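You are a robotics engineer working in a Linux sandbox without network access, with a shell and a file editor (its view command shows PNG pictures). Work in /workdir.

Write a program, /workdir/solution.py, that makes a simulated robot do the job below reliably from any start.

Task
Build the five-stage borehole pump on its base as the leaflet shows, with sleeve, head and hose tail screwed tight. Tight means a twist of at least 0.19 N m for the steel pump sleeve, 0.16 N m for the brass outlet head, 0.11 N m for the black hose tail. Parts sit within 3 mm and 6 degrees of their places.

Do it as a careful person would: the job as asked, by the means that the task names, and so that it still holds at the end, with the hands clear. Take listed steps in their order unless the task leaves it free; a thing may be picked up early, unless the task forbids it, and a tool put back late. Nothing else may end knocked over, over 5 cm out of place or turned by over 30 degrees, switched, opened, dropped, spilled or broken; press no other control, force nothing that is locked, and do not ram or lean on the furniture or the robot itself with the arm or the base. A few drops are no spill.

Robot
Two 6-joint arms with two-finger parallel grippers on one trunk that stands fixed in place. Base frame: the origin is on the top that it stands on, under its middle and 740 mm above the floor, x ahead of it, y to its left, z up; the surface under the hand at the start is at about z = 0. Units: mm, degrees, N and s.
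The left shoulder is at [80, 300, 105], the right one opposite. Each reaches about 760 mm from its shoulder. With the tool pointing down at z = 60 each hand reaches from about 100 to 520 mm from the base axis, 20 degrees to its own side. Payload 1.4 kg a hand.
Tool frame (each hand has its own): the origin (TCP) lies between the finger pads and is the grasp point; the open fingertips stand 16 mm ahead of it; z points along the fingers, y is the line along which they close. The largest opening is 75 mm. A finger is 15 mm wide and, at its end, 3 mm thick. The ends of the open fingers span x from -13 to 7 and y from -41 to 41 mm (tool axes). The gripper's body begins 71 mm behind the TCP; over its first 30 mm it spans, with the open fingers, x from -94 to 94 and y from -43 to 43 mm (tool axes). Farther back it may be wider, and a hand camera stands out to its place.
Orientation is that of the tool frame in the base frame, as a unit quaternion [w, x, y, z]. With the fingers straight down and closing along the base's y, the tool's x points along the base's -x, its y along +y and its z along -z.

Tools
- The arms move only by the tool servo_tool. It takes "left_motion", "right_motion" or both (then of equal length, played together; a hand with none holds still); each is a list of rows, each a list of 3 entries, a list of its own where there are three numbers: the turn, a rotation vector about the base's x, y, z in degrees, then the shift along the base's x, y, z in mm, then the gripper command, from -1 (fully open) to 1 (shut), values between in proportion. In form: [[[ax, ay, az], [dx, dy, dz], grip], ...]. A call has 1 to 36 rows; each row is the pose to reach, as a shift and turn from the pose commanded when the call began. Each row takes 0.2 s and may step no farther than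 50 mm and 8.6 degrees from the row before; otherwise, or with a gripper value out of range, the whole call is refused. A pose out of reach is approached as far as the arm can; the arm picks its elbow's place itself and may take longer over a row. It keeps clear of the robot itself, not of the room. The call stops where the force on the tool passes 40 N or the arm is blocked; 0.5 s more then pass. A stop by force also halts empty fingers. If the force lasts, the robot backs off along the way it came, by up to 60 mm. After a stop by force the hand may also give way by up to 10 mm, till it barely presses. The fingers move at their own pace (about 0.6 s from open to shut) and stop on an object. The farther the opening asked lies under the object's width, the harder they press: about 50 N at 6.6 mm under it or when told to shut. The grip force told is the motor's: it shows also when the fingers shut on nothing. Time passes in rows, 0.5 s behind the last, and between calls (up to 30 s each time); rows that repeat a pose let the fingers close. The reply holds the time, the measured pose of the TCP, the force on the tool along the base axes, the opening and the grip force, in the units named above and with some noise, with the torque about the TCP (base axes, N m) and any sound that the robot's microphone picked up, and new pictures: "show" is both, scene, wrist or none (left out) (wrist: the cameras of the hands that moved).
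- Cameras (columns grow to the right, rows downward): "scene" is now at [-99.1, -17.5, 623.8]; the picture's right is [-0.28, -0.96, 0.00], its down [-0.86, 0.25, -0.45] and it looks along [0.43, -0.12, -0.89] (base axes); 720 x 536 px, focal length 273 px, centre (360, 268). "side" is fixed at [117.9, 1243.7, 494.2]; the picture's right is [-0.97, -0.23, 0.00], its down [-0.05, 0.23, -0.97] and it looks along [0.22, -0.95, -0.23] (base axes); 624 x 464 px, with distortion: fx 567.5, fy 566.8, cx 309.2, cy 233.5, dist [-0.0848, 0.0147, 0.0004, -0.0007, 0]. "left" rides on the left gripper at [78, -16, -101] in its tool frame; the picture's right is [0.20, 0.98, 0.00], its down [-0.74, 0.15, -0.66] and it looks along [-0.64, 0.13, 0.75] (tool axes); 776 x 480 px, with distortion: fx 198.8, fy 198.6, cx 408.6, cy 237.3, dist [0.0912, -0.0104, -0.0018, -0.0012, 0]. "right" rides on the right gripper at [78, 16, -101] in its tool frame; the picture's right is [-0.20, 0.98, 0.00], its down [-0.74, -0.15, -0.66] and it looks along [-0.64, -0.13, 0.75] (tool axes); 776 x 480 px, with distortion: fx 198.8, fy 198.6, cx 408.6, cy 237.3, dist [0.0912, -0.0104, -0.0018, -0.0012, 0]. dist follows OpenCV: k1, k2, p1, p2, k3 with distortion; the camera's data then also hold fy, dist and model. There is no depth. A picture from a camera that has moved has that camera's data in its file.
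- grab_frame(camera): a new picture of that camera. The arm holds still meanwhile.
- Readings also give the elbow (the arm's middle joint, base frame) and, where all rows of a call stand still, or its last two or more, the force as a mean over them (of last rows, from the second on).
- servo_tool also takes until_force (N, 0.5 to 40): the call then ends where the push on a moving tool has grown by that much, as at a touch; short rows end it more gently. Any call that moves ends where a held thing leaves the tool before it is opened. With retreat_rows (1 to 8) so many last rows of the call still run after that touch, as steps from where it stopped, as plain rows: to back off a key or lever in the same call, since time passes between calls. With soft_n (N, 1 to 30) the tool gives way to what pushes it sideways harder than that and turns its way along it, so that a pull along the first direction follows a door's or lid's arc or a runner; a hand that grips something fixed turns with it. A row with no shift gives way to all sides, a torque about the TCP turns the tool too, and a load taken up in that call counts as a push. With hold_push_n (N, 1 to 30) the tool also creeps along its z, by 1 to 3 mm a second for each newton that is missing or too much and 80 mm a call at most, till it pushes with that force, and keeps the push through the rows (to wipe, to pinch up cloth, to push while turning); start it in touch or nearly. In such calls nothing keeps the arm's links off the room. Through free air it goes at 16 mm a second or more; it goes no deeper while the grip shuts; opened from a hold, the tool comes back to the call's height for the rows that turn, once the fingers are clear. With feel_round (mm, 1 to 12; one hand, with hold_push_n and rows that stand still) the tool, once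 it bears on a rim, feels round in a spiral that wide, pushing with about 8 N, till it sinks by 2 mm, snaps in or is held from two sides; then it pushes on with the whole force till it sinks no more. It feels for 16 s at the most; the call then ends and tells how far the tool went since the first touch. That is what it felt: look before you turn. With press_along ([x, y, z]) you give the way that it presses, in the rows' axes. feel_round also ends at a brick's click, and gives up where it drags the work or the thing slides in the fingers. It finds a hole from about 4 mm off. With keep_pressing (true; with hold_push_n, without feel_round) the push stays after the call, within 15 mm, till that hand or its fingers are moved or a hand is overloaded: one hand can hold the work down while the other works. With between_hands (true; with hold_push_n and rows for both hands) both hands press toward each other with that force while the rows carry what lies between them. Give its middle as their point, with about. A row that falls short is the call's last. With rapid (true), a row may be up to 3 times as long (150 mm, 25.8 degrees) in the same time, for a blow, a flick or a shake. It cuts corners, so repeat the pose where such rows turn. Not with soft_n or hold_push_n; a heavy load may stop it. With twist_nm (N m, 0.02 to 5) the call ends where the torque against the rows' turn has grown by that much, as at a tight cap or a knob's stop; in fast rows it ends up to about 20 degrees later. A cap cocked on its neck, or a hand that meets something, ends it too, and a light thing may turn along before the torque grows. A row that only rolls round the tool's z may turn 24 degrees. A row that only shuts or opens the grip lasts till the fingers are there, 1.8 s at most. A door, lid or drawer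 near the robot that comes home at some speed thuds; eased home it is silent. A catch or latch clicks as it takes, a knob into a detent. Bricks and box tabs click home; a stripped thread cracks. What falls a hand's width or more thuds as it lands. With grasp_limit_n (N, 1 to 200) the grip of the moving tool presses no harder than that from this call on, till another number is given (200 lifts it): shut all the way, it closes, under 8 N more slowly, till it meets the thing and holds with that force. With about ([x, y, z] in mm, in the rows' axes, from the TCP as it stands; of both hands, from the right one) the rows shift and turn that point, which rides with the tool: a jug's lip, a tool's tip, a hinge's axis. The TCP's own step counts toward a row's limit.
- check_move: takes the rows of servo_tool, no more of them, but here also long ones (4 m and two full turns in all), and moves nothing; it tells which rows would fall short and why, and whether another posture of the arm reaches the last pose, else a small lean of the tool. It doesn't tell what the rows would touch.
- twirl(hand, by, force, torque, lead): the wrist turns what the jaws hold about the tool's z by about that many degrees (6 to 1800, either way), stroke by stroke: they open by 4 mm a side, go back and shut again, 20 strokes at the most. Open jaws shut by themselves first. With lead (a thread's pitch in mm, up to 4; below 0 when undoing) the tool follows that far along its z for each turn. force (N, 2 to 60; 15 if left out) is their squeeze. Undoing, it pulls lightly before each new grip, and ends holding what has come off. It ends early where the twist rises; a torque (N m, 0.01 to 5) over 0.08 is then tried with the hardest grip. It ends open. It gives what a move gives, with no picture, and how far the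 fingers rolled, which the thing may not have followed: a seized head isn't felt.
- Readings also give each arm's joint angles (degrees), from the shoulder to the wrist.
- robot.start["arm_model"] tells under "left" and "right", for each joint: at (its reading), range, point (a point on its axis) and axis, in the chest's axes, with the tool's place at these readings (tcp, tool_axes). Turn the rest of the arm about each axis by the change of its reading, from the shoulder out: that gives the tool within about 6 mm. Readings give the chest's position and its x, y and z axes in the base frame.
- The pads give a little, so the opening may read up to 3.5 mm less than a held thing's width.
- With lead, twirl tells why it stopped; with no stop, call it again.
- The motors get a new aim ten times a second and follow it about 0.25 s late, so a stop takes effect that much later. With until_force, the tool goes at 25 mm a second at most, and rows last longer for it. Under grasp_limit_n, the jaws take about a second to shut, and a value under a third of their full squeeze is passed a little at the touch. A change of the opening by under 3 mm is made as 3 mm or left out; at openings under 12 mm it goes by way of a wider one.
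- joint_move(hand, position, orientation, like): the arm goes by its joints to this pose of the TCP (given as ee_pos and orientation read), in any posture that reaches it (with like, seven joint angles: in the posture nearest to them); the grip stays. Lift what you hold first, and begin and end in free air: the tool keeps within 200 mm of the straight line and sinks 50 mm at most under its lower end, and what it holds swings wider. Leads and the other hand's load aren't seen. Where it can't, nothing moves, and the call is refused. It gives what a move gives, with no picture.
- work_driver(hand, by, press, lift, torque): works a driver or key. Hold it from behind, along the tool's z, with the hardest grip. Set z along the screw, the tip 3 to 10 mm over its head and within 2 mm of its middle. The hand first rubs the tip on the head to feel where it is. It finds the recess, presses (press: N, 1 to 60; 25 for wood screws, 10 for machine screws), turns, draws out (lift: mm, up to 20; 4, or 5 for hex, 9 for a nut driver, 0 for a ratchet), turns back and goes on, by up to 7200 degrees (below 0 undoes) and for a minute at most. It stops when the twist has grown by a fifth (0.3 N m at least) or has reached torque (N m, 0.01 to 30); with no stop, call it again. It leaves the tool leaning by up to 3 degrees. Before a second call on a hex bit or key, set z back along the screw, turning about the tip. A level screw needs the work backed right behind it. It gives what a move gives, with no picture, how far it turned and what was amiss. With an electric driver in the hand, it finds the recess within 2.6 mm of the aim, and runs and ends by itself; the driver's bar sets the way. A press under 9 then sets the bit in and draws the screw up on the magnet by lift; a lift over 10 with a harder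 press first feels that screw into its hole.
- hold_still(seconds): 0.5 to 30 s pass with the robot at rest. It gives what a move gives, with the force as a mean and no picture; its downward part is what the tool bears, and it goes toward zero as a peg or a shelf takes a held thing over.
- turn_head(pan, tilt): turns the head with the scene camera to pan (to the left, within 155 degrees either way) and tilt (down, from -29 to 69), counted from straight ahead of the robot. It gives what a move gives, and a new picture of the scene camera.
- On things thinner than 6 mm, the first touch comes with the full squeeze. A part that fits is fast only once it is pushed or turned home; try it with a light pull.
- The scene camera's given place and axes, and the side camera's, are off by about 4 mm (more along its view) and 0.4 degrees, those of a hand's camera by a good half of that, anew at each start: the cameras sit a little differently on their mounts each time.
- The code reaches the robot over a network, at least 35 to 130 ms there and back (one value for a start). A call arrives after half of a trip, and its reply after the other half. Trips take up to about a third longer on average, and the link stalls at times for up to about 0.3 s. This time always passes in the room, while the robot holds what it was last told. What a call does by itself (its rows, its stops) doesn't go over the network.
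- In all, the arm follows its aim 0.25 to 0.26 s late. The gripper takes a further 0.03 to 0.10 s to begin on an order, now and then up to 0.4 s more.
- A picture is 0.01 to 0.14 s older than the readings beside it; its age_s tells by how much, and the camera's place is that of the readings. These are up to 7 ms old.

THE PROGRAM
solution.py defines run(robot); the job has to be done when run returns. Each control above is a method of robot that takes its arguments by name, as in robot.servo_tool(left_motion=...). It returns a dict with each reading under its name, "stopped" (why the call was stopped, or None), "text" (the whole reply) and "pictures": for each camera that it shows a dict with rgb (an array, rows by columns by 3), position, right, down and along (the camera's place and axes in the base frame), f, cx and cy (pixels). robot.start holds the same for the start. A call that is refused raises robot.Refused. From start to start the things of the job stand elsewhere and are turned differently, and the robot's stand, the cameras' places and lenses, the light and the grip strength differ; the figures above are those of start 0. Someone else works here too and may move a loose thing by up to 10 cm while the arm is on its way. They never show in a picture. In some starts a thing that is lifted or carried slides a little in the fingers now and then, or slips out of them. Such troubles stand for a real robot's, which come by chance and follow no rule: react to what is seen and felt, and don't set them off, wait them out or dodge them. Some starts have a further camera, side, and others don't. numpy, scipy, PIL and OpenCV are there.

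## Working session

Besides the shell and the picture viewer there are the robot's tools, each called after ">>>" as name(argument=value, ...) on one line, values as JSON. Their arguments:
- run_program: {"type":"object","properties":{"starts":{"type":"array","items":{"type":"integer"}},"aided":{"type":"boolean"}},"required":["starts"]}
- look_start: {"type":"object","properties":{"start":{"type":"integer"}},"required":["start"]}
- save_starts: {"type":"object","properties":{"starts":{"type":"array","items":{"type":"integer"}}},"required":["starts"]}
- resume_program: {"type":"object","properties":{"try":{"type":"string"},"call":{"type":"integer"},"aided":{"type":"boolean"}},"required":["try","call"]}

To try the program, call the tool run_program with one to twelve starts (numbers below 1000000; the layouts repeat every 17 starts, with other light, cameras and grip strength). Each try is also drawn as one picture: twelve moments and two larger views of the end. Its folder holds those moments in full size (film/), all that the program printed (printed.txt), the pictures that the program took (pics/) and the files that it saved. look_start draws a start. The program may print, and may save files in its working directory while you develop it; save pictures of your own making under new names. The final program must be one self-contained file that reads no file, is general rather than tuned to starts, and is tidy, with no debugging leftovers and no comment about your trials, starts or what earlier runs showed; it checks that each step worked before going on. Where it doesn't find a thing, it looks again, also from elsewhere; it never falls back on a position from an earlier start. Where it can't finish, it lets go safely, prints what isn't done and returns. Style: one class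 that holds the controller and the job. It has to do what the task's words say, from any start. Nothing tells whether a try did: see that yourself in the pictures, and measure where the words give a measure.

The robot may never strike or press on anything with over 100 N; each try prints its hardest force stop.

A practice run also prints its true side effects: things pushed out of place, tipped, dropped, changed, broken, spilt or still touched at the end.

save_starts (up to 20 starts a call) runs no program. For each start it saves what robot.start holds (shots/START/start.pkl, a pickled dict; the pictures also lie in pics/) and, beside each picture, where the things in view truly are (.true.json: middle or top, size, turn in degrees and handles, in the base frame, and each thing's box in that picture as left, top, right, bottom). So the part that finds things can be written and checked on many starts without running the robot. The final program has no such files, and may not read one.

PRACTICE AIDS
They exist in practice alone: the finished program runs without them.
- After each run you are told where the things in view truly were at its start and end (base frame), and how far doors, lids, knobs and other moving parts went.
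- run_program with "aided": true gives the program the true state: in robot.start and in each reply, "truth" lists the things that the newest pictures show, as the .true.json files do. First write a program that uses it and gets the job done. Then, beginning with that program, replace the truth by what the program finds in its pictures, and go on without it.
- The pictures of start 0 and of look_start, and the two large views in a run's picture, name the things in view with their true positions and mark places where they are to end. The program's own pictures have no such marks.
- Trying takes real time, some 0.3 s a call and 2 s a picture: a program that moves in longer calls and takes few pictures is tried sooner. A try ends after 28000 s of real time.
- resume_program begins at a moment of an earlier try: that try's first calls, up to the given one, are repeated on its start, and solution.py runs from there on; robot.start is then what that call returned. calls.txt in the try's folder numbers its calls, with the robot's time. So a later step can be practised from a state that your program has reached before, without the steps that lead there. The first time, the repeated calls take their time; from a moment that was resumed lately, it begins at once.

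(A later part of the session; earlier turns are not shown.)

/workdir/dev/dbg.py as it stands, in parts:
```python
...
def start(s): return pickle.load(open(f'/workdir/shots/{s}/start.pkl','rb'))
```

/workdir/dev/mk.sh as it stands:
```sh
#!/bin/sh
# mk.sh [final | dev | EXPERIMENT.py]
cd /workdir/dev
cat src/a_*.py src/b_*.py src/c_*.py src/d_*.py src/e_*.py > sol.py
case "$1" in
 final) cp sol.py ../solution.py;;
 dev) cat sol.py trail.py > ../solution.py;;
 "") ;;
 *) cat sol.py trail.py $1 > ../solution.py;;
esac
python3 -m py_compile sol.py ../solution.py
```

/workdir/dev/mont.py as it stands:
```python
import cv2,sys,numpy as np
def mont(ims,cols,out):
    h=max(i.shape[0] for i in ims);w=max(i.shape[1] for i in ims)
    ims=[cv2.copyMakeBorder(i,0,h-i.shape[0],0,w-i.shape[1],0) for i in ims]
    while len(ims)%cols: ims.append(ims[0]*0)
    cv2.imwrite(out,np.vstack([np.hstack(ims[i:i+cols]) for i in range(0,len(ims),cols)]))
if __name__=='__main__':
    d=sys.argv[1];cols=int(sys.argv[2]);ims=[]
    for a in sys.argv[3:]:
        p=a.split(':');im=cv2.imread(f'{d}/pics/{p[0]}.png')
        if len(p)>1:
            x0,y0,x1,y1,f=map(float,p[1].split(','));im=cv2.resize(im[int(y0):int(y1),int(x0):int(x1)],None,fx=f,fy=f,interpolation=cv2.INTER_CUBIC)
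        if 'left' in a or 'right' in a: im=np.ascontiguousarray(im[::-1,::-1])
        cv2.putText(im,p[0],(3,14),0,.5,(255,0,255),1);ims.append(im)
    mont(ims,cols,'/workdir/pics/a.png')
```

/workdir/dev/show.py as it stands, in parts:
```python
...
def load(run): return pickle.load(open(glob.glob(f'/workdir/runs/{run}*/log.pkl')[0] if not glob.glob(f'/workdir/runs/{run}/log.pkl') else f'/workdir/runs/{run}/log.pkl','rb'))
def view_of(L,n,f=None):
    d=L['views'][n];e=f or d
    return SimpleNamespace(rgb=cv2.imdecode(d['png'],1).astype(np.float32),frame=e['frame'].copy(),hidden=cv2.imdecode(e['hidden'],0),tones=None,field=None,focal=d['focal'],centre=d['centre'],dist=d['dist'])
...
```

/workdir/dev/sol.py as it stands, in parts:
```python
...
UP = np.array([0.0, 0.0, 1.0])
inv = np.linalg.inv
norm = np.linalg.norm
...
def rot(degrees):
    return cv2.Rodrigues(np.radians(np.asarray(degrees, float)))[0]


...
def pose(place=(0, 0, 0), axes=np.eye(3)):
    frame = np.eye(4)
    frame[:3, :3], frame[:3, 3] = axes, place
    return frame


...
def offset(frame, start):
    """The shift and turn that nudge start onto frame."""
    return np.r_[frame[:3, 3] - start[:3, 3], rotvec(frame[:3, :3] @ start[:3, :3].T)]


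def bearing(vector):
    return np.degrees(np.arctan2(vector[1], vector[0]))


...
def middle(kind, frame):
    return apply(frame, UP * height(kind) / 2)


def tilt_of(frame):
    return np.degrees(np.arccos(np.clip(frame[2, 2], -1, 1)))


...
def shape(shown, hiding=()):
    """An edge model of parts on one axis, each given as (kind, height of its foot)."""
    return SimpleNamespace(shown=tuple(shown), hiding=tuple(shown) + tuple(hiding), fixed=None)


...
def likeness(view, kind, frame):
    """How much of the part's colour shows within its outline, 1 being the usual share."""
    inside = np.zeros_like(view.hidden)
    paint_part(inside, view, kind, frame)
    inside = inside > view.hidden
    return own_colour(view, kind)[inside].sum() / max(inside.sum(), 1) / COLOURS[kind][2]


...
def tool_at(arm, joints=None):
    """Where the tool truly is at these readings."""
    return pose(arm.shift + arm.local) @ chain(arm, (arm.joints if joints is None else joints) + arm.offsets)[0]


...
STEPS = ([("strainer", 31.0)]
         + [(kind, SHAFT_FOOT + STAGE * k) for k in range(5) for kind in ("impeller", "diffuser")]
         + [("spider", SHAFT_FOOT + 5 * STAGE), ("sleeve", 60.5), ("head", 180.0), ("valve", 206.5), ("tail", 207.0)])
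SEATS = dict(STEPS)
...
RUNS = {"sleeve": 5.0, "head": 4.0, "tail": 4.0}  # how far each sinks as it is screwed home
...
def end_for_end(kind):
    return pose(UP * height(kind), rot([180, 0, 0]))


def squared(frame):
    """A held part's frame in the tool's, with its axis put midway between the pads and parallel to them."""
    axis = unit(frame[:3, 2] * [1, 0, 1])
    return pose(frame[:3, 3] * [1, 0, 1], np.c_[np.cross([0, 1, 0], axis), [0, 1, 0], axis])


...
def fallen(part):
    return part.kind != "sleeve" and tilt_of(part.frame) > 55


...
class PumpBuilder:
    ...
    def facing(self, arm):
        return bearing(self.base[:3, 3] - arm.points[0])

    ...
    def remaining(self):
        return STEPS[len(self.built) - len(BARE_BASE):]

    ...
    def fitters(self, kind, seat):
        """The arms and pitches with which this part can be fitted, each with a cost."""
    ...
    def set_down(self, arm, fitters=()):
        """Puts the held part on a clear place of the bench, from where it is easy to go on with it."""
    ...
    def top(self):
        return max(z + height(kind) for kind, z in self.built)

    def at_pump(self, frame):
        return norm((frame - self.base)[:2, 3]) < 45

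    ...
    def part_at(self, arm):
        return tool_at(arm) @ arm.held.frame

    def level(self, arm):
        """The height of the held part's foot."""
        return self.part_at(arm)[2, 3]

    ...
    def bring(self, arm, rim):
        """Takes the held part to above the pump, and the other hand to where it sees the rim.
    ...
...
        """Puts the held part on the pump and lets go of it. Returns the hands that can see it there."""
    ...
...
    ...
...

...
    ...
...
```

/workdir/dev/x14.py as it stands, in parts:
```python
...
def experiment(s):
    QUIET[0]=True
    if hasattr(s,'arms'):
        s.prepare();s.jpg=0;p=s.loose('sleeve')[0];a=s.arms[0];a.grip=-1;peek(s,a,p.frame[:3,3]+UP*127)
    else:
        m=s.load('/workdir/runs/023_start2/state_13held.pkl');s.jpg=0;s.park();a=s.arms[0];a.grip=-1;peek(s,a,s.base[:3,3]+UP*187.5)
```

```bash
        """The tool's frame that puts the held part upright on the pump's axis."""
        return pose((*aside, 0)) @ self.over_base(arm, level, swing) @ inv(arm.held.frame)

    def check_hold(self, arm, view, slack):
        """Corrects the part's place in the hand by the hand's own picture, searching wider if it matches badly."""
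        frame, view.frame = view.frame, arm.mount
        pivot = pose(UP * apply(inv(arm.held.frame), PAD)[2])
        model, best = shape([(arm.held.kind, -pivot[2, 3])]), None
        for reach, turns in ((slack, (0, -2 * slack, 2 * slack)), (5, range(-30, 31, 5))):
            found = find(view, model, arm.held.frame @ pivot, [reach, 0.3, reach, 0.2, max(turns) / 2, 0.2],
                         [(0, turn, 0) for turn in turns], 8)
            best = found if best is None or found.score > best.score + 0.06 else best
            if best.score > 0.45:
                break
        view.frame = frame
        if best.score > 0.3:
            arm.held.frame = squared(best.frame @ inv(pivot))

    def watch_pose(self, watcher, arm, level):
        """Joints at which the other hand's camera sees the seat from the side, or None."""
        poses = [joints_for(arm, self.tool_for(arm, level + rise, swing))
                 for rise, swing in ((20, 0), (0, -34), (0, 34), (-60, 0))]
        worker = [arm_points(arm, joints, FULL_OPENING) for joints in [arm.joints] + poses if joints is not None]
        obstacles = self.posts(), cKDTree(np.vstack(worker))
        side = np.sign(self.facing(watcher) - self.facing(arm))
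        aims = (32, 44), (-32, 44), (32, 56), (0, 44)
        for far, apart, (askew, pitch) in product((170, 210, 260, 330), (90, 75, 105, 60), aims):
            sight = self.facing(arm) + side * apart
            axes = rot(UP * (sight - side * askew)) @ leaning(pitch)
            camera = self.base[:3, 3] + UP * (level + 0.2 * far) - far * heading(sight)
            joints = joints_for(watcher, pose(camera - axes @ watcher.mount[:3, 3], axes))
            if joints is not None and self.room(watcher, joints, obstacles) > 28:
                return joints
        return None

    def mark(self, level):
        """A model of what shows of the pump below this height, with its origin there."""
        shown = [(kind, z - level) for kind, z in self.built if z + height(kind) > level - 110 and kind != "valve"]
        if any(kind == "sleeve" for kind, _ in shown):
            shown = [(kind, z) for kind, z in shown if kind in THREADS]
        return shape(shown)

    def compare(self, view, kind, part, level):
        """Where a part that was found in a view lies against the pump there, and the weight of that; or None."""
        gate = self.base @ pose(UP * level)
        paint_part(view.hidden, view, kind, part.frame, 2)
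        view.field = None
        mark = find(view, self.mark(level), gate, [2.5, 2.5, 2.5, 0.4, 0.4, 0.01], tries=8)
        if min(part.score, mark.score) < 0.3:
            return None
        ray = np.r_[unit(gate[:3, 3] - view.frame[:3, 3]), 0, 0, 0]
        spread = inv(part.weight) + inv(mark.weight) + 25 * np.outer(ray, ray)
        return gate @ inv(mark.frame) @ part.frame, inv(spread + np.diag([0.15, 0.15, 0.3, 0.3, 0.3, 9]) ** 2)

    def sight(self, arm, eyes, level):
        """Measures the held part against the pump at this height, and corrects the arm by that."""
        kind, measures = arm.held.kind, []
        for eye in eyes:
            view = self.look(eye)
            if eye is arm:
                self.check_hold(arm, view, 1.5)
                part = SimpleNamespace(frame=self.part_at(arm), score=1, weight=np.diag([25, 25, 4, 0.2, 0.2, 1]))
            else:
                part = find(view, lone(kind), self.part_at(arm), [2.5, 2.5, 2.5, 1.5, 1.5, 0.01], tries=8)
            measures.append(self.compare(view, kind, part, level))
        step = fused(measures, self.part_at(arm), [3, 3, 3, 1.5, 1.5, 0.01])
        arm.held.frame = squared(inv(tool_at(arm)) @ nudged(self.part_at(arm), np.r_[0, 0, 0, step[3:]]))
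        arm.local = arm.local + step[:3]

    def bring(self, arm, rim):
        """Takes the held part to above the pump, and the other hand to where it sees the rim.

        Returns the hands that watch.
        """
        watcher, top = self.other(arm), self.top()
        self.check_hold(arm, self.look(arm), 2.5)
        overs = [self.over_base(arm, top + 24) @ pose(axes=rot([0, -lean, 0])) for lean in (0, 5, 10, 15)]
        goals = [joints for over in overs if (joints := joints_for(arm, over @ inv(arm.held.frame))) is not None]
        if not goals or not self.travel(arm, goals[0]):
            raise RuntimeError("the hand can't bring it over the pump")
        post = self.watch_pose(watcher, arm, rim)
        eyes = [arm, watcher] if post is not None and self.travel(watcher, post) else [arm]
        self.check_hold(arm, self.look(arm), 2.5)
        self.glide(arm, self.tool_for(arm, top + 12))
        self.sight(arm, eyes if rim > top - 30 else [arm], top)
        return eyes

    def off_axis(self, arm, aside=(0, 0)):
        return norm((self.part_at(arm) - self.base)[:2, 3] - aside)

    def centre(self, arm, eyes, rim, aside):
        """Holds the part just over a rim and lines it up by sight."""
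        for _ in range(3):
            if not self.glide(arm, self.tool_for(arm, rim + 5, aside=aside), pace=5, touching=True):
                raise RuntimeError("the hand can't hold it square")
            self.sight(arm, eyes, rim)
            if self.off_axis(arm, aside) < 1.3:
                break

    def enter(self, arm, eyes, rim, depth):
        """Pecks with the held part at a rim till its foot gets that far below it.

        The head and the tail have no shaft to guide them and tip in the fingers if they catch the rim, so they are
        pressed less and are looked at again.
        """
        unguided = arm.held.kind in ("head", "tail")
        for attempt in range(12):
            aside = 0.3 * max(attempt - 2, 0) * heading(137 * attempt) - heading(self.facing(arm))
            aside = aside[:2] * (0.5 if unguided else 1)
            self.centre(arm, eyes, rim, aside)
            self.glide(arm, self.tool_for(arm, rim - depth - (5 if unguided else 8), 0, aside), pace=3, touching=True)
            if unguided:
                self.sight(arm, eyes, rim)
            square = not unguided or self.off_axis(arm) < 2 and tilt_of(self.part_at(arm)) < 4
            if self.level(arm) < rim - depth and square:
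                return True
        return False

    def key(self, arm):
        """Turns the impeller to and fro on the shaft's shoulder till it drops onto the hexagon."""
        for swing in (0, 11, 22, 33, 12, -6, -17, -28, -36, -14, 8, 28, 0):
            self.glide(arm, self.tool_for(arm, HEXAGON_TOP - 11, swing), pace=8, touching=True)
            if self.level(arm) < HEXAGON_TOP - 5:
                return True
        return False

    def lowest(self, arm, seat):
        """How low the hand can take the part, with its palm clear of the shaft and its camera of the bench."""
        if arm.held.kind != "sleeve":
            tool = self.tool_for(arm, 0)
            return max(seat, SHAFT_TOP - tool[2, 3] - min(62 / max(-tool[2, 2], 0.1), 86))
        for level in np.arange(seat, seat + 55, 5):
            tool = self.tool_for(arm, level)
            camera = apply(tool, hand_blocks(arm, 60)[-2])
            if joints_for(arm, tool) is not None and clearance(camera, self.posts()) > 10:
                return level
        return seat + 55

    def lower(self, arm, seat, press=5):
        """Guides the part down to its seat, or as far as the hand can, easing it off where it catches."""
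        goal, swing, stalls = self.lowest(arm, seat), self.swing(arm), 0
        press *= goal == seat
        while self.level(arm) > goal + 2.5 and stalls < 6:
            before, stride = self.level(arm), 12 if stalls else 28
            aside = -(1 + stalls / 3) * heading(self.facing(arm) + 40 * (stalls % 3 - 1) * (stalls > 0))[:2]
            if stalls:
                swing -= 8 * np.sign(swing)
                self.glide(arm, self.tool_for(arm, before + 4, swing, aside), pace=5, touching=True)
            self.glide(arm, self.tool_for(arm, max(goal - press, before - stride), swing, aside), pace=6, touching=True)
            stalls = stalls + 1 if self.level(arm) > before - 3 else 0
        return stalls < 6

    def fit_part(self, arm, rest):
        """Puts the held part on the pump and lets go of it. Returns the hands that can see it there."""
        kind, top = arm.held.kind, self.top()
        rim = {"strainer": SHAFT_FOOT, "diffuser": rest + 8.3, "tail": SEATS["head"] + height("head")}.get(kind, top)
        eyes = self.bring(arm, rim)
        if rim < top and not self.lower(arm, rim + 12, 0):
            raise RuntimeError("it doesn't go over the shaft")
        if not self.enter(arm, eyes, rim, min(5, (rim - rest) / 2.5)):
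            raise RuntimeError("it doesn't find its way in")
        if kind == "impeller" and not self.key(arm):
            raise RuntimeError("it doesn't take the hexagon")
        if not self.lower(arm, rest):
            raise RuntimeError("it doesn't slide home")
        self.let_go(arm)
        self.back_off(arm)
        return eyes

    def let_go(self, arm):
        width, arm.held = arm.held.width, None
        self.set_jaws(arm, width + 25)

    def back_off(self, arm):
        """Draws the open hand away from the pump."""
        tool = tool_at(arm)
        back, across = -unit(tool[:3, 2] * [1, 1, 0]), tool[:3, 1]
        for rise, lean in ((14, 0), (10, 6), (6, 12), (6, 20)):
            first, last = np.r_[UP * 4 + back * 20, -across * lean / 4], np.r_[UP * rise + back * 70, -across * lean]
            if self.glide(arm, nudged(tool, first), nudged(tool, last)):
                break
        arm.local = np.zeros(3)

    def draw_off(self, arm):
        """Lifts the held part straight off the pump. False if it doesn't come."""
        clear, stalls = self.top() + 8, 0
        while self.level(arm) < clear and stalls < 3:
            before, part = self.level(arm), self.over_base(arm, self.level(arm), 0.6 * self.swing(arm))
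            if tilt_of(self.part_at(arm)) > 8:
                part = self.part_at(arm)
            self.glide(arm, pose(UP * min(25, clear + 8 - before)) @ part @ inv(arm.held.frame), pace=6, touching=True)
            stalls += self.level(arm) < before + 3
        return stalls < 3

    def inspect(self, kind, rest, eyes=()):
        """The part as the hands' cameras see it on the pump, at rest or higher up or cocked; None if it isn't there.

        Without eyes, the hands are sent to look.
        """
        place, eyes, unsure = self.base @ pose(UP * rest), list(eyes), not eyes
        for arm in self.arms if unsure else ():
            if any(self.peer(arm, self.base[:3, 3], back, rest + height(kind) + 25, 38) for back in (110, 160, 220)):
                eyes.append(arm)
        measures, strays = [], []
        for eye in eyes:
            view = self.look(eye)
            model = shape([(kind, 0)], [(name, z - rest) for name, z in self.built[-2:]])
            part = find(view, model, place, [3, 3, 4, 2, 2, 0.01], tries=8)
            if unsure and likeness(view, kind, part.frame) < 0.4:
                part.score = 0
            for level in np.arange(rest, max(self.top(), rest) + 10, 15) if part.score < 0.42 else ():
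                stray = find_part(view, kind, self.base @ pose(UP * level), [5, 5, 6, 15, 15, 0.01],
                                  box([-30, -15, 0, 15, 30], [-30, -15, 0, 15, 30], [0]))
                if stray.score > max(part.score + 0.1, 0.4) and likeness(view, kind, stray.frame) > 0.5:
                    strays += [stray] * (stray.frame[2, 3] > rest - 12)
            measures.append(self.compare(view, kind, part, rest + min(height(kind), 30)))
        if any(measures) and len(strays) == 0:
            frame = nudged(place, fused(measures, place, [2, 2, 9, 5, 5, 0.01]))
            return SimpleNamespace(kind=kind, frame=frame, score=CLOSE_LOOK)
        return max(strays, key=lambda stray: stray.score, default=None)

    # ------------------------------------------------------------ screwing

    def stroke_plan(self, kind, lift=6):
        """The arm, hold and swing that turn the part farthest in one stroke, and can then lift it that much."""
        level = SEATS[kind] + RUNS[kind]
        for swing, arm, pitch in product((50, 42, 34, 26), self.nearest_first(self.base[:3, 3]), (46, 52, 58)):
            grip = hold(THREADS[kind][0], pitch)
            poses = [(level + 6, -swing), (level + 6, swing), (level + lift, 0)]
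            if all(joints_for(arm, self.over_base(arm, *where) @ grip, margin=6) is not None for where in poses):
                return arm, grip, swing
        raise RuntimeError("no hand can turn it")

    def reach_round(self, arm, grip, swing, opening):
        """Brings the open hand round the uppermost part of the pump."""
        level = self.built[-1][1]
        gate, tool = self.base @ pose(UP * level), self.over_base(arm, level, swing) @ grip
        joints = joints_for(arm, pose(UP * 6 - 50 * heading(self.facing(arm) + swing)) @ tool, margin=2)
        arm.grip = jaws(FULL_OPENING)
        if joints is None or not self.travel(arm, joints):
            raise RuntimeError("the hand can't get to it")
        seen = find(self.look(arm), self.mark(level), gate, [3, 3, 3, 0.5, 0.5, 0.01], tries=8)
        if seen.score > 0.3:
            arm.local = arm.local + (gate - seen.frame)[:3, 3]
        arm.grip = jaws(opening)
        self.glide(arm, tool, pace=10)

    def arc(self, arm, grip, level, first, last, **options):
        turns = np.linspace(first, last, int(abs(last - first) / 6) + 2)[1:]
        return self.glide(arm, *[self.over_base(arm, level, turn) @ grip for turn in turns], **options)

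    def twist(self, arm):
        """The torque about the pump's axis with which the part resists being screwed on."""
        return arm.moment[2] + np.cross(tool_at(arm)[:3, 3] - self.base[:3, 3], arm.force)[2] / 1000

    def recentre(self, arm, grip):
        """Corrects the arm by its hold: with the fingers shut on the part, the pump's axis lies midway between them."""
        tool = tool_at(arm)
        across = unit(tool[:3, 1] * [1, 1, 0])
        arm.local = arm.local - 0.7 * across * (across @ (tool @ inv(grip) - self.base)[:3, 3])

    def take_hold(self, arm, grip, level, swing, width, squeeze):
        """Swings the open hand to the start of a stroke and grips the part."""
        self.arc(arm, grip, level, self.swing(arm), swing, pace=35)
        self.settle(arm, self.over_base(arm, level, swing) @ grip)
        self.set_jaws(arm, 0, grasp_limit_n=squeeze)
        if abs(arm.opening - width) > 7:
            raise RuntimeError("the fingers miss it")
        self.recentre(arm, grip)

    def stroke(self, arm, grip, level, swing, goal, step):
        """Turns the gripped part on, in short steps once it resists. Returns how far, and the greatest twist."""
        at, most = swing, 0.0
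        while at > -swing and most < goal:
            last, at = at, max(at - step, -swing)
            self.arc(arm, grip, level, last, at, pace=30, touching=True)
            if self.twist(arm) > 0.14:
                self.play([(arm, [arm.aim] * 5)])
                most = max(most, self.twist(arm))
                step = 6 if most > 0.14 else step
        return swing - at, most

    def screw(self, kind):
        """Turns the part down stroke by stroke, till two holds in a row meet a twist well over that asked for.

        Returns the arm and the turns made, which are None if the part never came tight.
        """
        _, width, squeeze, tight = THREADS[kind]
        goal, opening = 2 * tight + 0.1, min(width + 22, FULL_OPENING)
        self.park()
        arm, grip, swing = self.stroke_plan(kind)
        self.reach_round(arm, grip, swing, opening)
        turns, firm, twist = 0.0, 0, 0.0
        while firm < 2 and turns < THREAD_TURNS + 2:
            level = SEATS[kind] + RUNS[kind] * max(1 - turns / THREAD_TURNS, 0)
            self.take_hold(arm, grip, level, swing, width, HARDEST if 0.14 < twist < goal else squeeze)
            step = 6 if twist > 0.14 else 20 if turns > 1.5 else 34
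            turned, twist = self.stroke(arm, grip, level, swing, goal, step)
            turns += turned / 360
            firm = firm + 1 if twist > goal else 0
            if twist < 0.14:
                self.recentre(arm, grip)
            self.set_jaws(arm, opening)
        self.set_jaws(arm, FULL_OPENING, grasp_limit_n=HARDEST)
        self.back_off(arm)
        return arm, turns if firm >= 2 else None

    def unscrew(self, kind):
        """Turns the part back, at the end under a light pull, till it comes free. Returns the arm that holds it."""
        self.park()
        arm, grip, swing = self.stroke_plan(kind, SHAFT_TOP + 15 - SEATS[kind])
        self.reach_round(arm, grip, -swing, FULL_OPENING)
        for turns in np.arange(0, THREAD_TURNS + 2, swing / 180):
            level = SEATS[kind] + RUNS[kind] * min(turns / THREAD_TURNS, 1)
            pull = 16 * (turns > THREAD_TURNS - 0.6)
            self.take_hold(arm, grip, level, -swing, THREADS[kind][1], HARDEST)
            frame = squared(inv(tool_at(arm)) @ self.over_base(arm, level, self.swing(arm)))
            self.arc(arm, grip, level + pull, -swing, swing, pace=20, touching=True)
            if (tool_at(arm) @ frame)[2, 3] > level + 6:
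                arm.held = SimpleNamespace(kind=kind, width=arm.opening, frame=frame)
                return arm
            self.recentre(arm, grip)
            self.set_jaws(arm, FULL_OPENING)
        raise RuntimeError("it doesn't come off")

    # ------------------------------------------------------------ the steps

    def prepare(self):
        """Finds the base and calibrates both arms on it."""
        if self.base is None:
            self.drive([(arm, [PARKED]) for arm in self.arms])
            for arm in self.arms:
                self.find_fingers(arm)
        for pan, tilt in ((0, 54), (15, 60), (-15, 48)):
            if self.base is None:
                self.call("turn_head", pan=pan, tilt=tilt)
                self.base = find_base(self.look())
        if self.base is None:
            raise RuntimeError("the pump's base is nowhere to be seen")
        self.survey()
        for arm in self.arms:
            self.learn_arm(arm)
        if not self.prepared():
            raise RuntimeError("a hand's camera doesn't find the base")

    def prepared(self):
        return all(len(arm.sights) > 1 for arm in self.arms)

    def add(self, kind, seat):
        """Fits the next part and looks at the result. If it doesn't sit right, it is taken off again."""
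        rest, part = seat + RUNS.get(kind, 0), None
        if not self.in_doubt:
            arm = self.fetch(kind, seat)
            self.in_doubt = True
            part = self.inspect(kind, rest, self.fit_part(arm, rest))
        if part is None or not sits(part, rest):
            self.park()
            part = self.inspect(kind, rest)
        if part is not None and (sits(part, rest) or not self.take_off(part, seat)):
            self.built.append((kind, rest))
            self.misses, self.failures = [], []
        self.in_doubt = False

    def take_off(self, part, seat):
        """Moves a part that doesn't sit right to the bench. False if its thread holds it after all.

        Only one end of the sleeve takes the head's thread; in the other the head drops onto the rim.
        """
        kind = part.kind
        sunk = part.frame[2, 3] < seat + 1.2 and tilt_of(part.frame) < 4
        self.parts.append(part)
        self.park()
        way = self.best_way([part], self.fitters(kind, seat)) or self.best_way([part], self.movers(part))
        missed = len(self.misses)
        if way is None or not self.pick(way):
            self.parts = [other for other in self.parts if not self.at_pump(other.frame)]
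            if way and len(self.misses) == missed and kind in THREADS and tilt_of(part.frame) < 4:
                return False
            raise RuntimeError("it sits badly and can't be taken off")
        self.reversed = kind == "head" and sunk
        self.set_down(way.arm, self.fitters(kind, seat))
        return True

    def tighten(self, kind):
        """Screws the uppermost part home. Unless it took its full turns, its height is checked by sight."""
        arm, turns = self.screw(kind)
        self.built.pop()
        self.in_doubt = True
        if turns is None:
            raise RuntimeError("its thread doesn't take")
        if turns < THREAD_TURNS - 0.5:
            part = self.inspect(kind, SEATS[kind], [arm])
            if part is None or not sits(part, SEATS[kind]):
                raise RuntimeError("it binds before it is home")
        self.built.append((kind, SEATS[kind]))
        self.in_doubt = False

    def turn_sleeve_over(self):
        """Takes the sleeve off and lays it down to be fitted the other way up; the spider is then checked again."""
        arm = self.unscrew("sleeve")
        self.built.pop()
        self.reversed, self.in_doubt = False, True
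        if not self.draw_off(arm):
            raise RuntimeError("the sleeve sticks on the stages")
        arm.held.frame, arm.local, self.top_end = squared(arm.held.frame @ end_for_end("sleeve")), np.zeros(3), -UP
        self.set_down(arm, self.fitters("sleeve", SEATS["sleeve"]))
        self.built.pop()

    def recover(self):
        """Empties the hands safely and takes them clear."""
        for arm in sorted(self.arms, key=lambda arm: arm.held is not None):
            near = self.base is not None and self.at_pump(tool_at(arm))
            if arm.held and (not near or self.draw_off(arm)):
                arm.local = np.zeros(3)
                self.set_down(arm)
            else:
                arm.held = None
                self.set_jaws(arm, FULL_OPENING, grasp_limit_n=HARDEST)
                if near:
                    self.back_off(arm)
            self.park(arm)
        self.misses = []

    def unscrewed(self):
        """The uppermost part, if it has yet to be screwed tight."""
        kind, z = self.built[-1]
        return kind if kind in THREADS and z > SEATS[kind] else None

    def advance(self):
        """Does the next thing that the pump needs."""
        if not self.prepared():
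            self.prepare()
        elif self.unscrewed():
            self.tighten(self.unscrewed())
        elif self.reversed and not self.in_doubt:
            self.turn_sleeve_over()
        else:
            self.add(*self.remaining()[0])

    def build(self):
        trouble, tries, best = None, 0, 0
        while (self.remaining() or self.unscrewed()) and tries < 24:
            tries, best = 0 if len(self.built) > best else tries + 1, max(best, len(self.built))
            try:
                if trouble:
                    self.recover()
                trouble = None
                self.advance()
            except RuntimeError as error:
                trouble, tries = error, tries + 2
        for _ in range(3):
            with suppress(RuntimeError):
                self.recover()
                break
        undone = [f"screw the {self.unscrewed()} tight"] * bool(self.unscrewed())
        undone += [f"fit the {kind}" for kind, _ in self.remaining()]
        print(f"Not done: {', '.join(undone)} ({trouble or 'it does not sit right'})." if undone else "The pump is built.")


def run(robot):
    PumpBuilder(robot).build()
E
python3 - <<'E'
p='/workdir/dev/src/a_geometry.py';s=open(p).read()
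s=s.replace('from functools import lru_cache\n','from contextlib import suppress\nfrom functools import lru_cache\nfrom itertools import islice, product\n')
open(p,'w').write(s)
p='/workdir/dev/src/d_job.py';s=open(p).read()
s=s.replace('''class PumpBuilder:''','''def sits(part, level):
    return abs(part.frame[2, 3] - level) < 2.8 and tilt_of(part.frame) < 4


def fused(measures, frame, slack):
    """The shift and turn from a frame that best agree with some measures of it, each a frame and its weight."""
    weight, pull = np.diag(1 / np.array(slack) ** 2), np.zeros(6)
    for seen, trust in filter(None, measures):
        weight, pull = weight + trust, pull + trust @ offset(seen, frame)
    return np.linalg.solve(weight, pull)


class PumpBuilder:''')
open(p,'w').write(s)
p='/workdir/dev/src/c_arm.py';s=open(p).read()
s=s.replace('''def command_for(arm, joints, sense, push=0.0):
    """The command that leaves the joints here, after moving in that sense, with the tool pushing down by push (N)."""''','''def command_for(arm, joints, sense):
    """The command that leaves the joints here, after moving in that sense."""''').replace('(weight - push)','weight')
open(p,'w').write(s)
E
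sed -i 's#src/d_\*.py >#src/d_*.py src/e_*.py >#' mk.sh; ./mk.sh; python3 -m pyflakes sol.py 2>&1 | head; awk 'length>120{print FILENAME":"FNR": "length}' sol.py; python3 --version
```

```text
python3.13: No module named pyflakes
sol.py:354: 121
sol.py:366: 121
sol.py:1198: 121
sol.py:1748: 123
Python 3.13.15
```

```bash
cd /workdir/dev; cat > ed.py <<'E'
import glob
def sub(old,new,count=1):
    hits=[p for p in sorted(glob.glob('/workdir/dev/src/*.py')) if old in open(p).read()]
    assert len(hits)==1,(len(hits),old)
    s=open(hits[0]).read();assert s.count(old)==count,(s.count(old),old)
    open(hits[0],'w').write(s.replace(old,new))
E
python3 - <<'E'
from ed import sub
sub('''    "head": ((8, 0, 0), (27.2, 0, 1), (27.2, 9.7, 0), (30, 9.7, 1), (30, 18.9, 1), (21.1, 27, 1), (16.7, 27, 0),
             (16.7, 37, 0), (15.7, 38, 0), (14.3, 38, 1), (14.3, 27, 0), (8, 27, 0)),''','''    "head": ((8, 0, 0), (25.9, 0, 0), (27.2, 1.3, 0), (27.2, 9.4, 0), (30, 9.4, 1), (30, 18.9, 1), (21.1, 27, 1),
             (16.7, 27, 0), (16.7, 37, 0), (15.7, 38, 0), (14.3, 38, 1), (14.3, 27, 0), (8, 27, 0)),''')
sub('unsure = kind in self.dropped and slack > 5\n        if unsure:','if kind in self.dropped and slack > 5 and not self.at_pump(part.frame):')
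sub('''        arm.held.frame, arm.local, self.top_end = squared(arm.held.frame @ end_for_end("sleeve")), np.zeros(3), -UP
        self.set_down(arm, self.fitters("sleeve", SEATS["sleeve"]))
        self.built.pop()
''','''        arm.held.frame = squared(arm.held.frame @ end_for_end("sleeve"))
        self.top_end = np.zeros(3)
        self.set_down(arm, self.fitters("sleeve", SEATS["sleeve"]))
        self.built.pop()
        self.in_doubt = True
''')
sub('''                arm.local = np.zeros(3)
                self.set_down(arm)''','''                self.set_down(arm)''')
sub('''            stalls += self.level(arm) < before + 3
        return stalls < 3''','''            stalls += self.level(arm) < before + 3
        return self.level(arm) > self.top() + 2''')
sub('''        kind, options, known = arm.held.kind, [], self.top_end is not None
''','''        kind, options, arm.local = arm.held.kind, [], np.zeros(3)
        known = kind == "sleeve" and self.top_end is not None
''')
sub('if known and kind == "sleeve":','if known:',2)
sub('''            options.append((min((way.cost for way in ways), default=999) + len(options), frame, high, part))
            if min(option[0] for option in options) < (55 if fitters else 80) + 40 * fallen(part) + len(options):
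''','''            cost = min((way.cost for way in ways), default=200) + 150 * fallen(part)
            options.append((cost + len(options), frame, high, part))
            if min(option[0] for option in options) < (245 if fallen(part) else 35 if fitters else 60) + len(options):
''')
sub('''        self.parts.append(part)

    def fetch''','''        self.parts.append(part)
        self.in_doubt = False

    def fetch''')
sub('''                raise RuntimeError("it is nowhere to be seen")''','''                self.in_doubt = True
                raise RuntimeError("it is nowhere to be seen")''')
sub('''                arm.held = None
                raise RuntimeError("a part slipped''','''                self.in_doubt |= self.at_pump(tool_at(arm), 80)
                arm.held = None
                raise RuntimeError("a part slipped''')
sub('''    def at_pump(self, frame):
        return norm((frame - self.base)[:2, 3]) < 45''','''    def at_pump(self, frame, reach=45):
        return bool(norm((frame - self.base)[:2, 3]) < reach)''')
sub('''            arm = self.fetch(kind, seat)
            self.in_doubt = True
            part = self.inspect(kind, rest, self.fit_part(arm, rest))''','''            part = self.inspect(kind, rest, self.fit_part(self.fetch(kind, seat), rest))''')
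sub('''        eyes = self.bring(arm, rim)
''','''        eyes = self.bring(arm, rim)
        self.in_doubt = True
''')
sub('''        print(f"Not done: {', '.join(undone)} ({trouble or 'it does not sit right'})." if undone else "The pump is built.")''','''        reason = trouble or "it doesn't sit right"
        print(f"Not done: {', '.join(undone)} ({reason})." if undone else "The pump is built.")''')
sub('''    return np.stack([double.real, double.imag, (double ** 2).real, (double ** 2).imag], -1).astype(np.float32) / 2 ** 0.5''','''    fourfold = double ** 2
    return np.stack([double.real, double.imag, fourfold.real, fourfold.imag], -1).astype(np.float32) / 2 ** 0.5''')
sub('''        beside = np.maximum(*(cv2.remap(power, columns + side * across.real, rows + side * across.imag, cv2.INTER_LINEAR)
                              for side in (-1, 1)))''','''        beside = np.maximum(*(cv2.remap(power, columns + step.real, rows + step.imag, cv2.INTER_LINEAR)
                              for step in (across, -across)))''')
sub('"""Poses in which the hand can let go of its part on the bench, upright ones first, each with how it will lie."""','"""Poses in which the hand can leave its part on the bench, upright ones first, each with how it will lie."""')
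E
cat > trail.py <<'E'

# ======================= practice only =======================
import pickle,time,sys,traceback,copy,os,glob
np.set_printoptions(precision=1,suppress=True,linewidth=220)
KIND={'strainer ring':'strainer','orange stage impeller':'impeller','grey diffuser':'diffuser','white bearing spider':'spider','red check valve':'valve','steel pump sleeve':'sleeve','brass outlet head':'head','black hose tail':'tail'}
LOG=dict(views=[],finds=[],calls=[],marks=[],first=0)
_find=find
def find(view,model,prior,slack,turns=(np.zeros(3),),tries=4):
    r=_find(view,model,prior,slack,turns,tries)
    if hasattr(view,'no'):
        LOG['finds'].append(dict(view=view.no,frame=view.frame.copy(),hidden=cv2.imencode('.png',view.hidden)[1],model=model,prior=prior.copy(),slack=slack,turns=turns,tries=tries,res=copy.copy(r)))
    return r
class Spy:
    def __init__(s,robot): s.r=robot;s.start=robot.start;s.n=0;s.truth=None;s.clock=robot.start.get('clock',0);s.Refused=robot.Refused
    def __getattr__(s,name):
        def f(**k):
            o=getattr(s.r,name)(**k);s.n+=1;s.last=o;s.clock=o.get('clock',s.clock)
            if o.get('truth') is not None and o.get('pictures'): s.truth=o['truth']
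            LOG['calls'].append((name,k,{a:b for a,b in o.items() if a not in('pictures','text')}))
            if o.get('stopped'): print('   STOPPED',s.n,o['stopped'][:110])
            if o.get('heard'): print('   HEARD',s.n,o.get('heard'))
            return o
        return f
class Dev(PumpBuilder):
    def look(s,arm=None):
        v=super().look(arm);v.no=len(LOG['views']);v.cam=arm.name if arm else 'scene'
        LOG['views'].append(dict(png=cv2.imencode('.jpg',v.rgb.astype(np.uint8),[1,97,cv2.IMWRITE_JPEG_SAMPLING_FACTOR,cv2.IMWRITE_JPEG_SAMPLING_FACTOR_444])[1],cam=v.cam,call=s.robot.n,frame=v.frame.copy(),focal=v.focal,centre=v.centre,dist=v.dist,hidden=cv2.imencode('.png',v.hidden)[1],truth=s.robot.truth,built=list(s.built),base=s.base))
        return v
    def say(s,*a): print(f'[{s.robot.n} {s.robot.clock:.0f}s v{len(LOG["views"])-1} f{len(LOG["finds"])-1}]',*a,flush=True)
    def where(s,arm):
        p=s.part_at(arm) if arm.held else tool_at(arm);R=rot(-UP*s.facing(arm))
        return f"{arm.name[0]} {R@(p[:3,3]-s.base[:3,3])} tilt {np.degrees(R@p[:3,2])[:2] if arm.held else ''} F {R@arm.force} o {arm.opening}"
    def true(s,kind=None,near=30):
        T=[t for t in s.robot.truth or [] if norm(np.array(t['centre'][:2])-s.base[:2,3])<near and (kind is None or KIND.get(t['name'])==kind)]
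        return ' '.join(f"TRUE {KIND.get(t['name'],t['name'])[:4]} {t['centre'][:2]} {t['foot_top_z']} y{t['yaw']} t{t['tilt']}" for t in sorted(T,key=lambda t:t['foot_top_z'][1])[-1:])
    def keep(s):
        pickle.dump(({k:v for k,v in s.__dict__.items() if k!='robot'},s.robot.n),open(f'state_{s.robot.n}_{s.robot.clock:.2f}.pkl','wb'))
    def dump(s): pickle.dump(LOG,open('log.pkl','wb'))
def run(robot):
    sys.stdout=open('out.txt','w',buffering=1)
    if 'arm_model' in robot.start and robot.start.get('clock',0)<1: d=Dev(Spy(robot))
    else:
        d=Dev.__new__(Dev);d.robot=Spy(robot);no=os.getcwd().split('start')[-1].split('_')[0]
        f=min(glob.glob(f'/workdir/runs/*_start{no}/state_*_*.pkl'),key=lambda f:abs(float(f[:-4].split('_')[-1])-robot.start['clock']))
        st,n=pickle.load(open(f,'rb'));d.__dict__.update(st);d.robot.n=LOG['first']=n;print('resumed',f,robot.start['clock'])
    t=time.time();c=time.process_time()
    try: experiment(d) if 'experiment' in globals() else d.build()
    except Exception: print(traceback.format_exc())
    finally: d.dump();print('sim',round(d.robot.clock),'real',round(time.time()-t),'cpu',round(time.process_time()-c))
def traced(name,after=None,before=None):
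    f=getattr(PumpBuilder,name)
    def g(s,*a,**k):
        if before: before(s,*a,**k)
        r=f(s,*a,**k)
        if after: after(s,r,*a,**k)
        return r
    setattr(Dev,name,g)
def _advance(s):
    s.keep()
    if len(s.built)>13: s.dump()
    s.say('=====',len(s.built)-2,s.unscrewed() and 'tighten' or s.remaining()[0][0],'DOUBT'*s.in_doubt,'REVERSED'*s.reversed)
    try: PumpBuilder.advance(s)
    except RuntimeError as e: s.say('TROUBLE',e);s.dump();raise
Dev.advance=_advance
def _part(p): return f'{p.kind} {middle(p.kind,p.frame).round()} t{tilt_of(p.frame):.0f} b{bearing(p.frame[:3,2]):.0f} s{p.score:.2f}' if p else 'None'
traced('glide',lambda s,r,arm,*a,**k: (not r and s.say('GLIDE FAILED',sys._getframe(2).f_code.co_name), k.get('touching') and getattr(s,'verbose',0) and s.say('    glide',s.where(arm))))
traced('travel',lambda s,r,arm,*a: not r and s.say('TRAVEL FAILED',sys._getframe(2).f_code.co_name))
traced('prepare',lambda s,r: s.say([(len(a.sights),a.offsets.round(1)) for a in s.arms],len(s.parts)))
traced('sight',lambda s,r,arm,*a: arm.held.kind in('head','tail') and s.say('   sight',s.where(arm),s.true(arm.held.kind)))
traced('pick',lambda s,r,way: r or s.say('PICK FAILED',way.arm.opening),lambda s,way: s.say(' pick',way.arm.name[0],f"h{np.degrees(np.arctan2(-way.grip[2,0]*way.end[2,2],-way.grip[2,2]*way.end[2,2])):.0f} c{way.cost:.0f}",_part(way.part)))
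traced('locate',lambda s,r,arm,part,slack: (r is None or r.score<.4 or part.kind in s.dropped) and s.say('  LOCATE',_part(r)))
traced('set_down',lambda s,r,arm,*a: s.say(' SET DOWN',_part(s.parts[-1])))
traced('survey',lambda s,r,arm=None: arm and s.say(' HAND SURVEY',arm.name,len(s.parts)))
def _enter(s,arm,eyes,rim,depth): s.n0=s.robot.n
traced('enter',lambda s,r,arm,eyes,rim,depth: s.say(f'  enter {r} calls {s.robot.n-s.n0} rim {rim:.1f}',s.where(arm)),_enter)
traced('lower',lambda s,r,arm,seat,*a: r or s.say(f'  LOWER FAILED {seat:.1f}',s.where(arm)))
traced('draw_off',lambda s,r,arm: s.say('  draw_off',r,s.where(arm)))
traced('inspect',lambda s,r,kind,rest,eyes=(): s.say('  inspect' if eyes else '  INSPECT',r and offset(r.frame,s.base@pose(UP*rest))[:5],r and round(r.score,2),s.true(kind)))
traced('stroke',lambda s,r,arm,grip,*a: s.say(f'   stroke {r[0]:.0f} tw {r[1]:.2f}',(tool_at(arm)@inv(grip))[:3,3]-s.base[:3,3]))
traced('take_hold',lambda s,r,arm,grip,level,swing,*a: swing<0 and s.say('   undo hold',(tool_at(arm)@inv(grip))[:3,3]-s.base[:3,3],arm.opening))
traced('screw',lambda s,r,kind: s.say('  screwed',kind,r[0].name,r[1]))
traced('unscrew',lambda s,r,kind: s.say('  unscrewed',s.where(r)))
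E
./mk.sh dev; awk 'length>120{print FILENAME":"FNR": "length}' sol.py
cat > t42.py <<'E'
# presence thresholds: after each fit, test the fitted part (true) and the next part (absent)
import sys,pickle,glob
from show import *
R={}
for run in sorted(glob.glob('../runs/022_*')+glob.glob('../runs/023_start[13]')):
    L=pickle.load(open(run+'/log.pkl','rb'))
    for j,f in enumerate(L['finds']):
        if list(f['slack'])==[3,3,4,2,2,0.01]:
            d=L['views'][f['view']];k=f['model'].shown[0][0];rest=f['prior'][2,3];built=d['built']
            n=[i for i,(a,z) in enumerate(STEPS) if a==k and abs(z+RUNS.get(a,0)-rest)<3][0]
            for tag,(kind,z),b in [('true',STEPS[n],built)]+([('absent',STEPS[n+1],built+[(k,rest)])] if n+1<len(STEPS) else []):
                z+=RUNS.get(kind,0)+(5*(tag=='absent' and k=='sleeve'))
                v=view_of(L,f['view'])
                p=find(v,shape([(kind,0)],[(a,y-z) for a,y in b[-2:]]),d['base']@pose(UP*z),[3,3,4,2,2,.01],tries=8)
                R.setdefault((kind,tag),[]).append((p.score,likeness(v,kind,p.frame)))
for k,v in sorted(R.items()):
    v=np.array(v);print(k,len(v),'score',np.percentile(v[:,0],[0,10,50,100]).round(2),'like',np.percentile(v[:,1],[0,10,50,100]).round(2))
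E
OMP_NUM_THREADS=1 python3 t42.py
```

```text
('diffuser', 'absent') 40 score [0.21 0.29 0.39 0.55] like [0.   0.   0.12 0.7 ]
('diffuser', 'true') 38 score [0.57 0.61 0.68 0.77] like [0.13 0.29 0.8  1.12]
('head', 'absent') 10 score [0.18 0.18 0.3  0.47] like [0. 0. 0. 0.]
('head', 'true') 8 score [0.58 0.59 0.63 0.69] like [1.05 1.06 1.08 1.12]
('impeller', 'absent') 40 score [0.38 0.4  0.46 0.56] like [0.   0.   0.   0.02]
('impeller', 'true') 40 score [0.62 0.69 0.74 0.82] like [0.92 0.93 0.99 1.11]
('sleeve', 'absent') 6 score [0.3  0.32 0.44 0.58] like [1.12 1.19 1.33 1.48]
('sleeve', 'true') 10 score [0.64 0.71 0.8  0.83] like [0.56 0.7  1.16 1.52]
('spider', 'absent') 6 score [0.58 0.58 0.59 0.61] like [0.04 0.05 0.09 0.15]
('spider', 'true') 6 score [0.7  0.74 0.81 0.86] like [1.72 1.75 1.82 1.92]
('strainer', 'true') 8 score [0.6  0.61 0.69 0.75] like [1.1  1.12 1.17 1.29]
('tail', 'absent') 4 score [0.27 0.28 0.33 0.41] like [0. 0. 0. 0.]
('tail', 'true') 4 score [0.64 0.65 0.68 0.77] like [0.94 0.99 1.12 1.16]
('valve', 'absent') 8 score [0.47 0.54 0.61 0.67] like [0. 0. 0. 0.]
('valve', 'true') 4 score [0.71 0.72 0.8  0.91] like [0.38 0.38 0.4  0.44]
```

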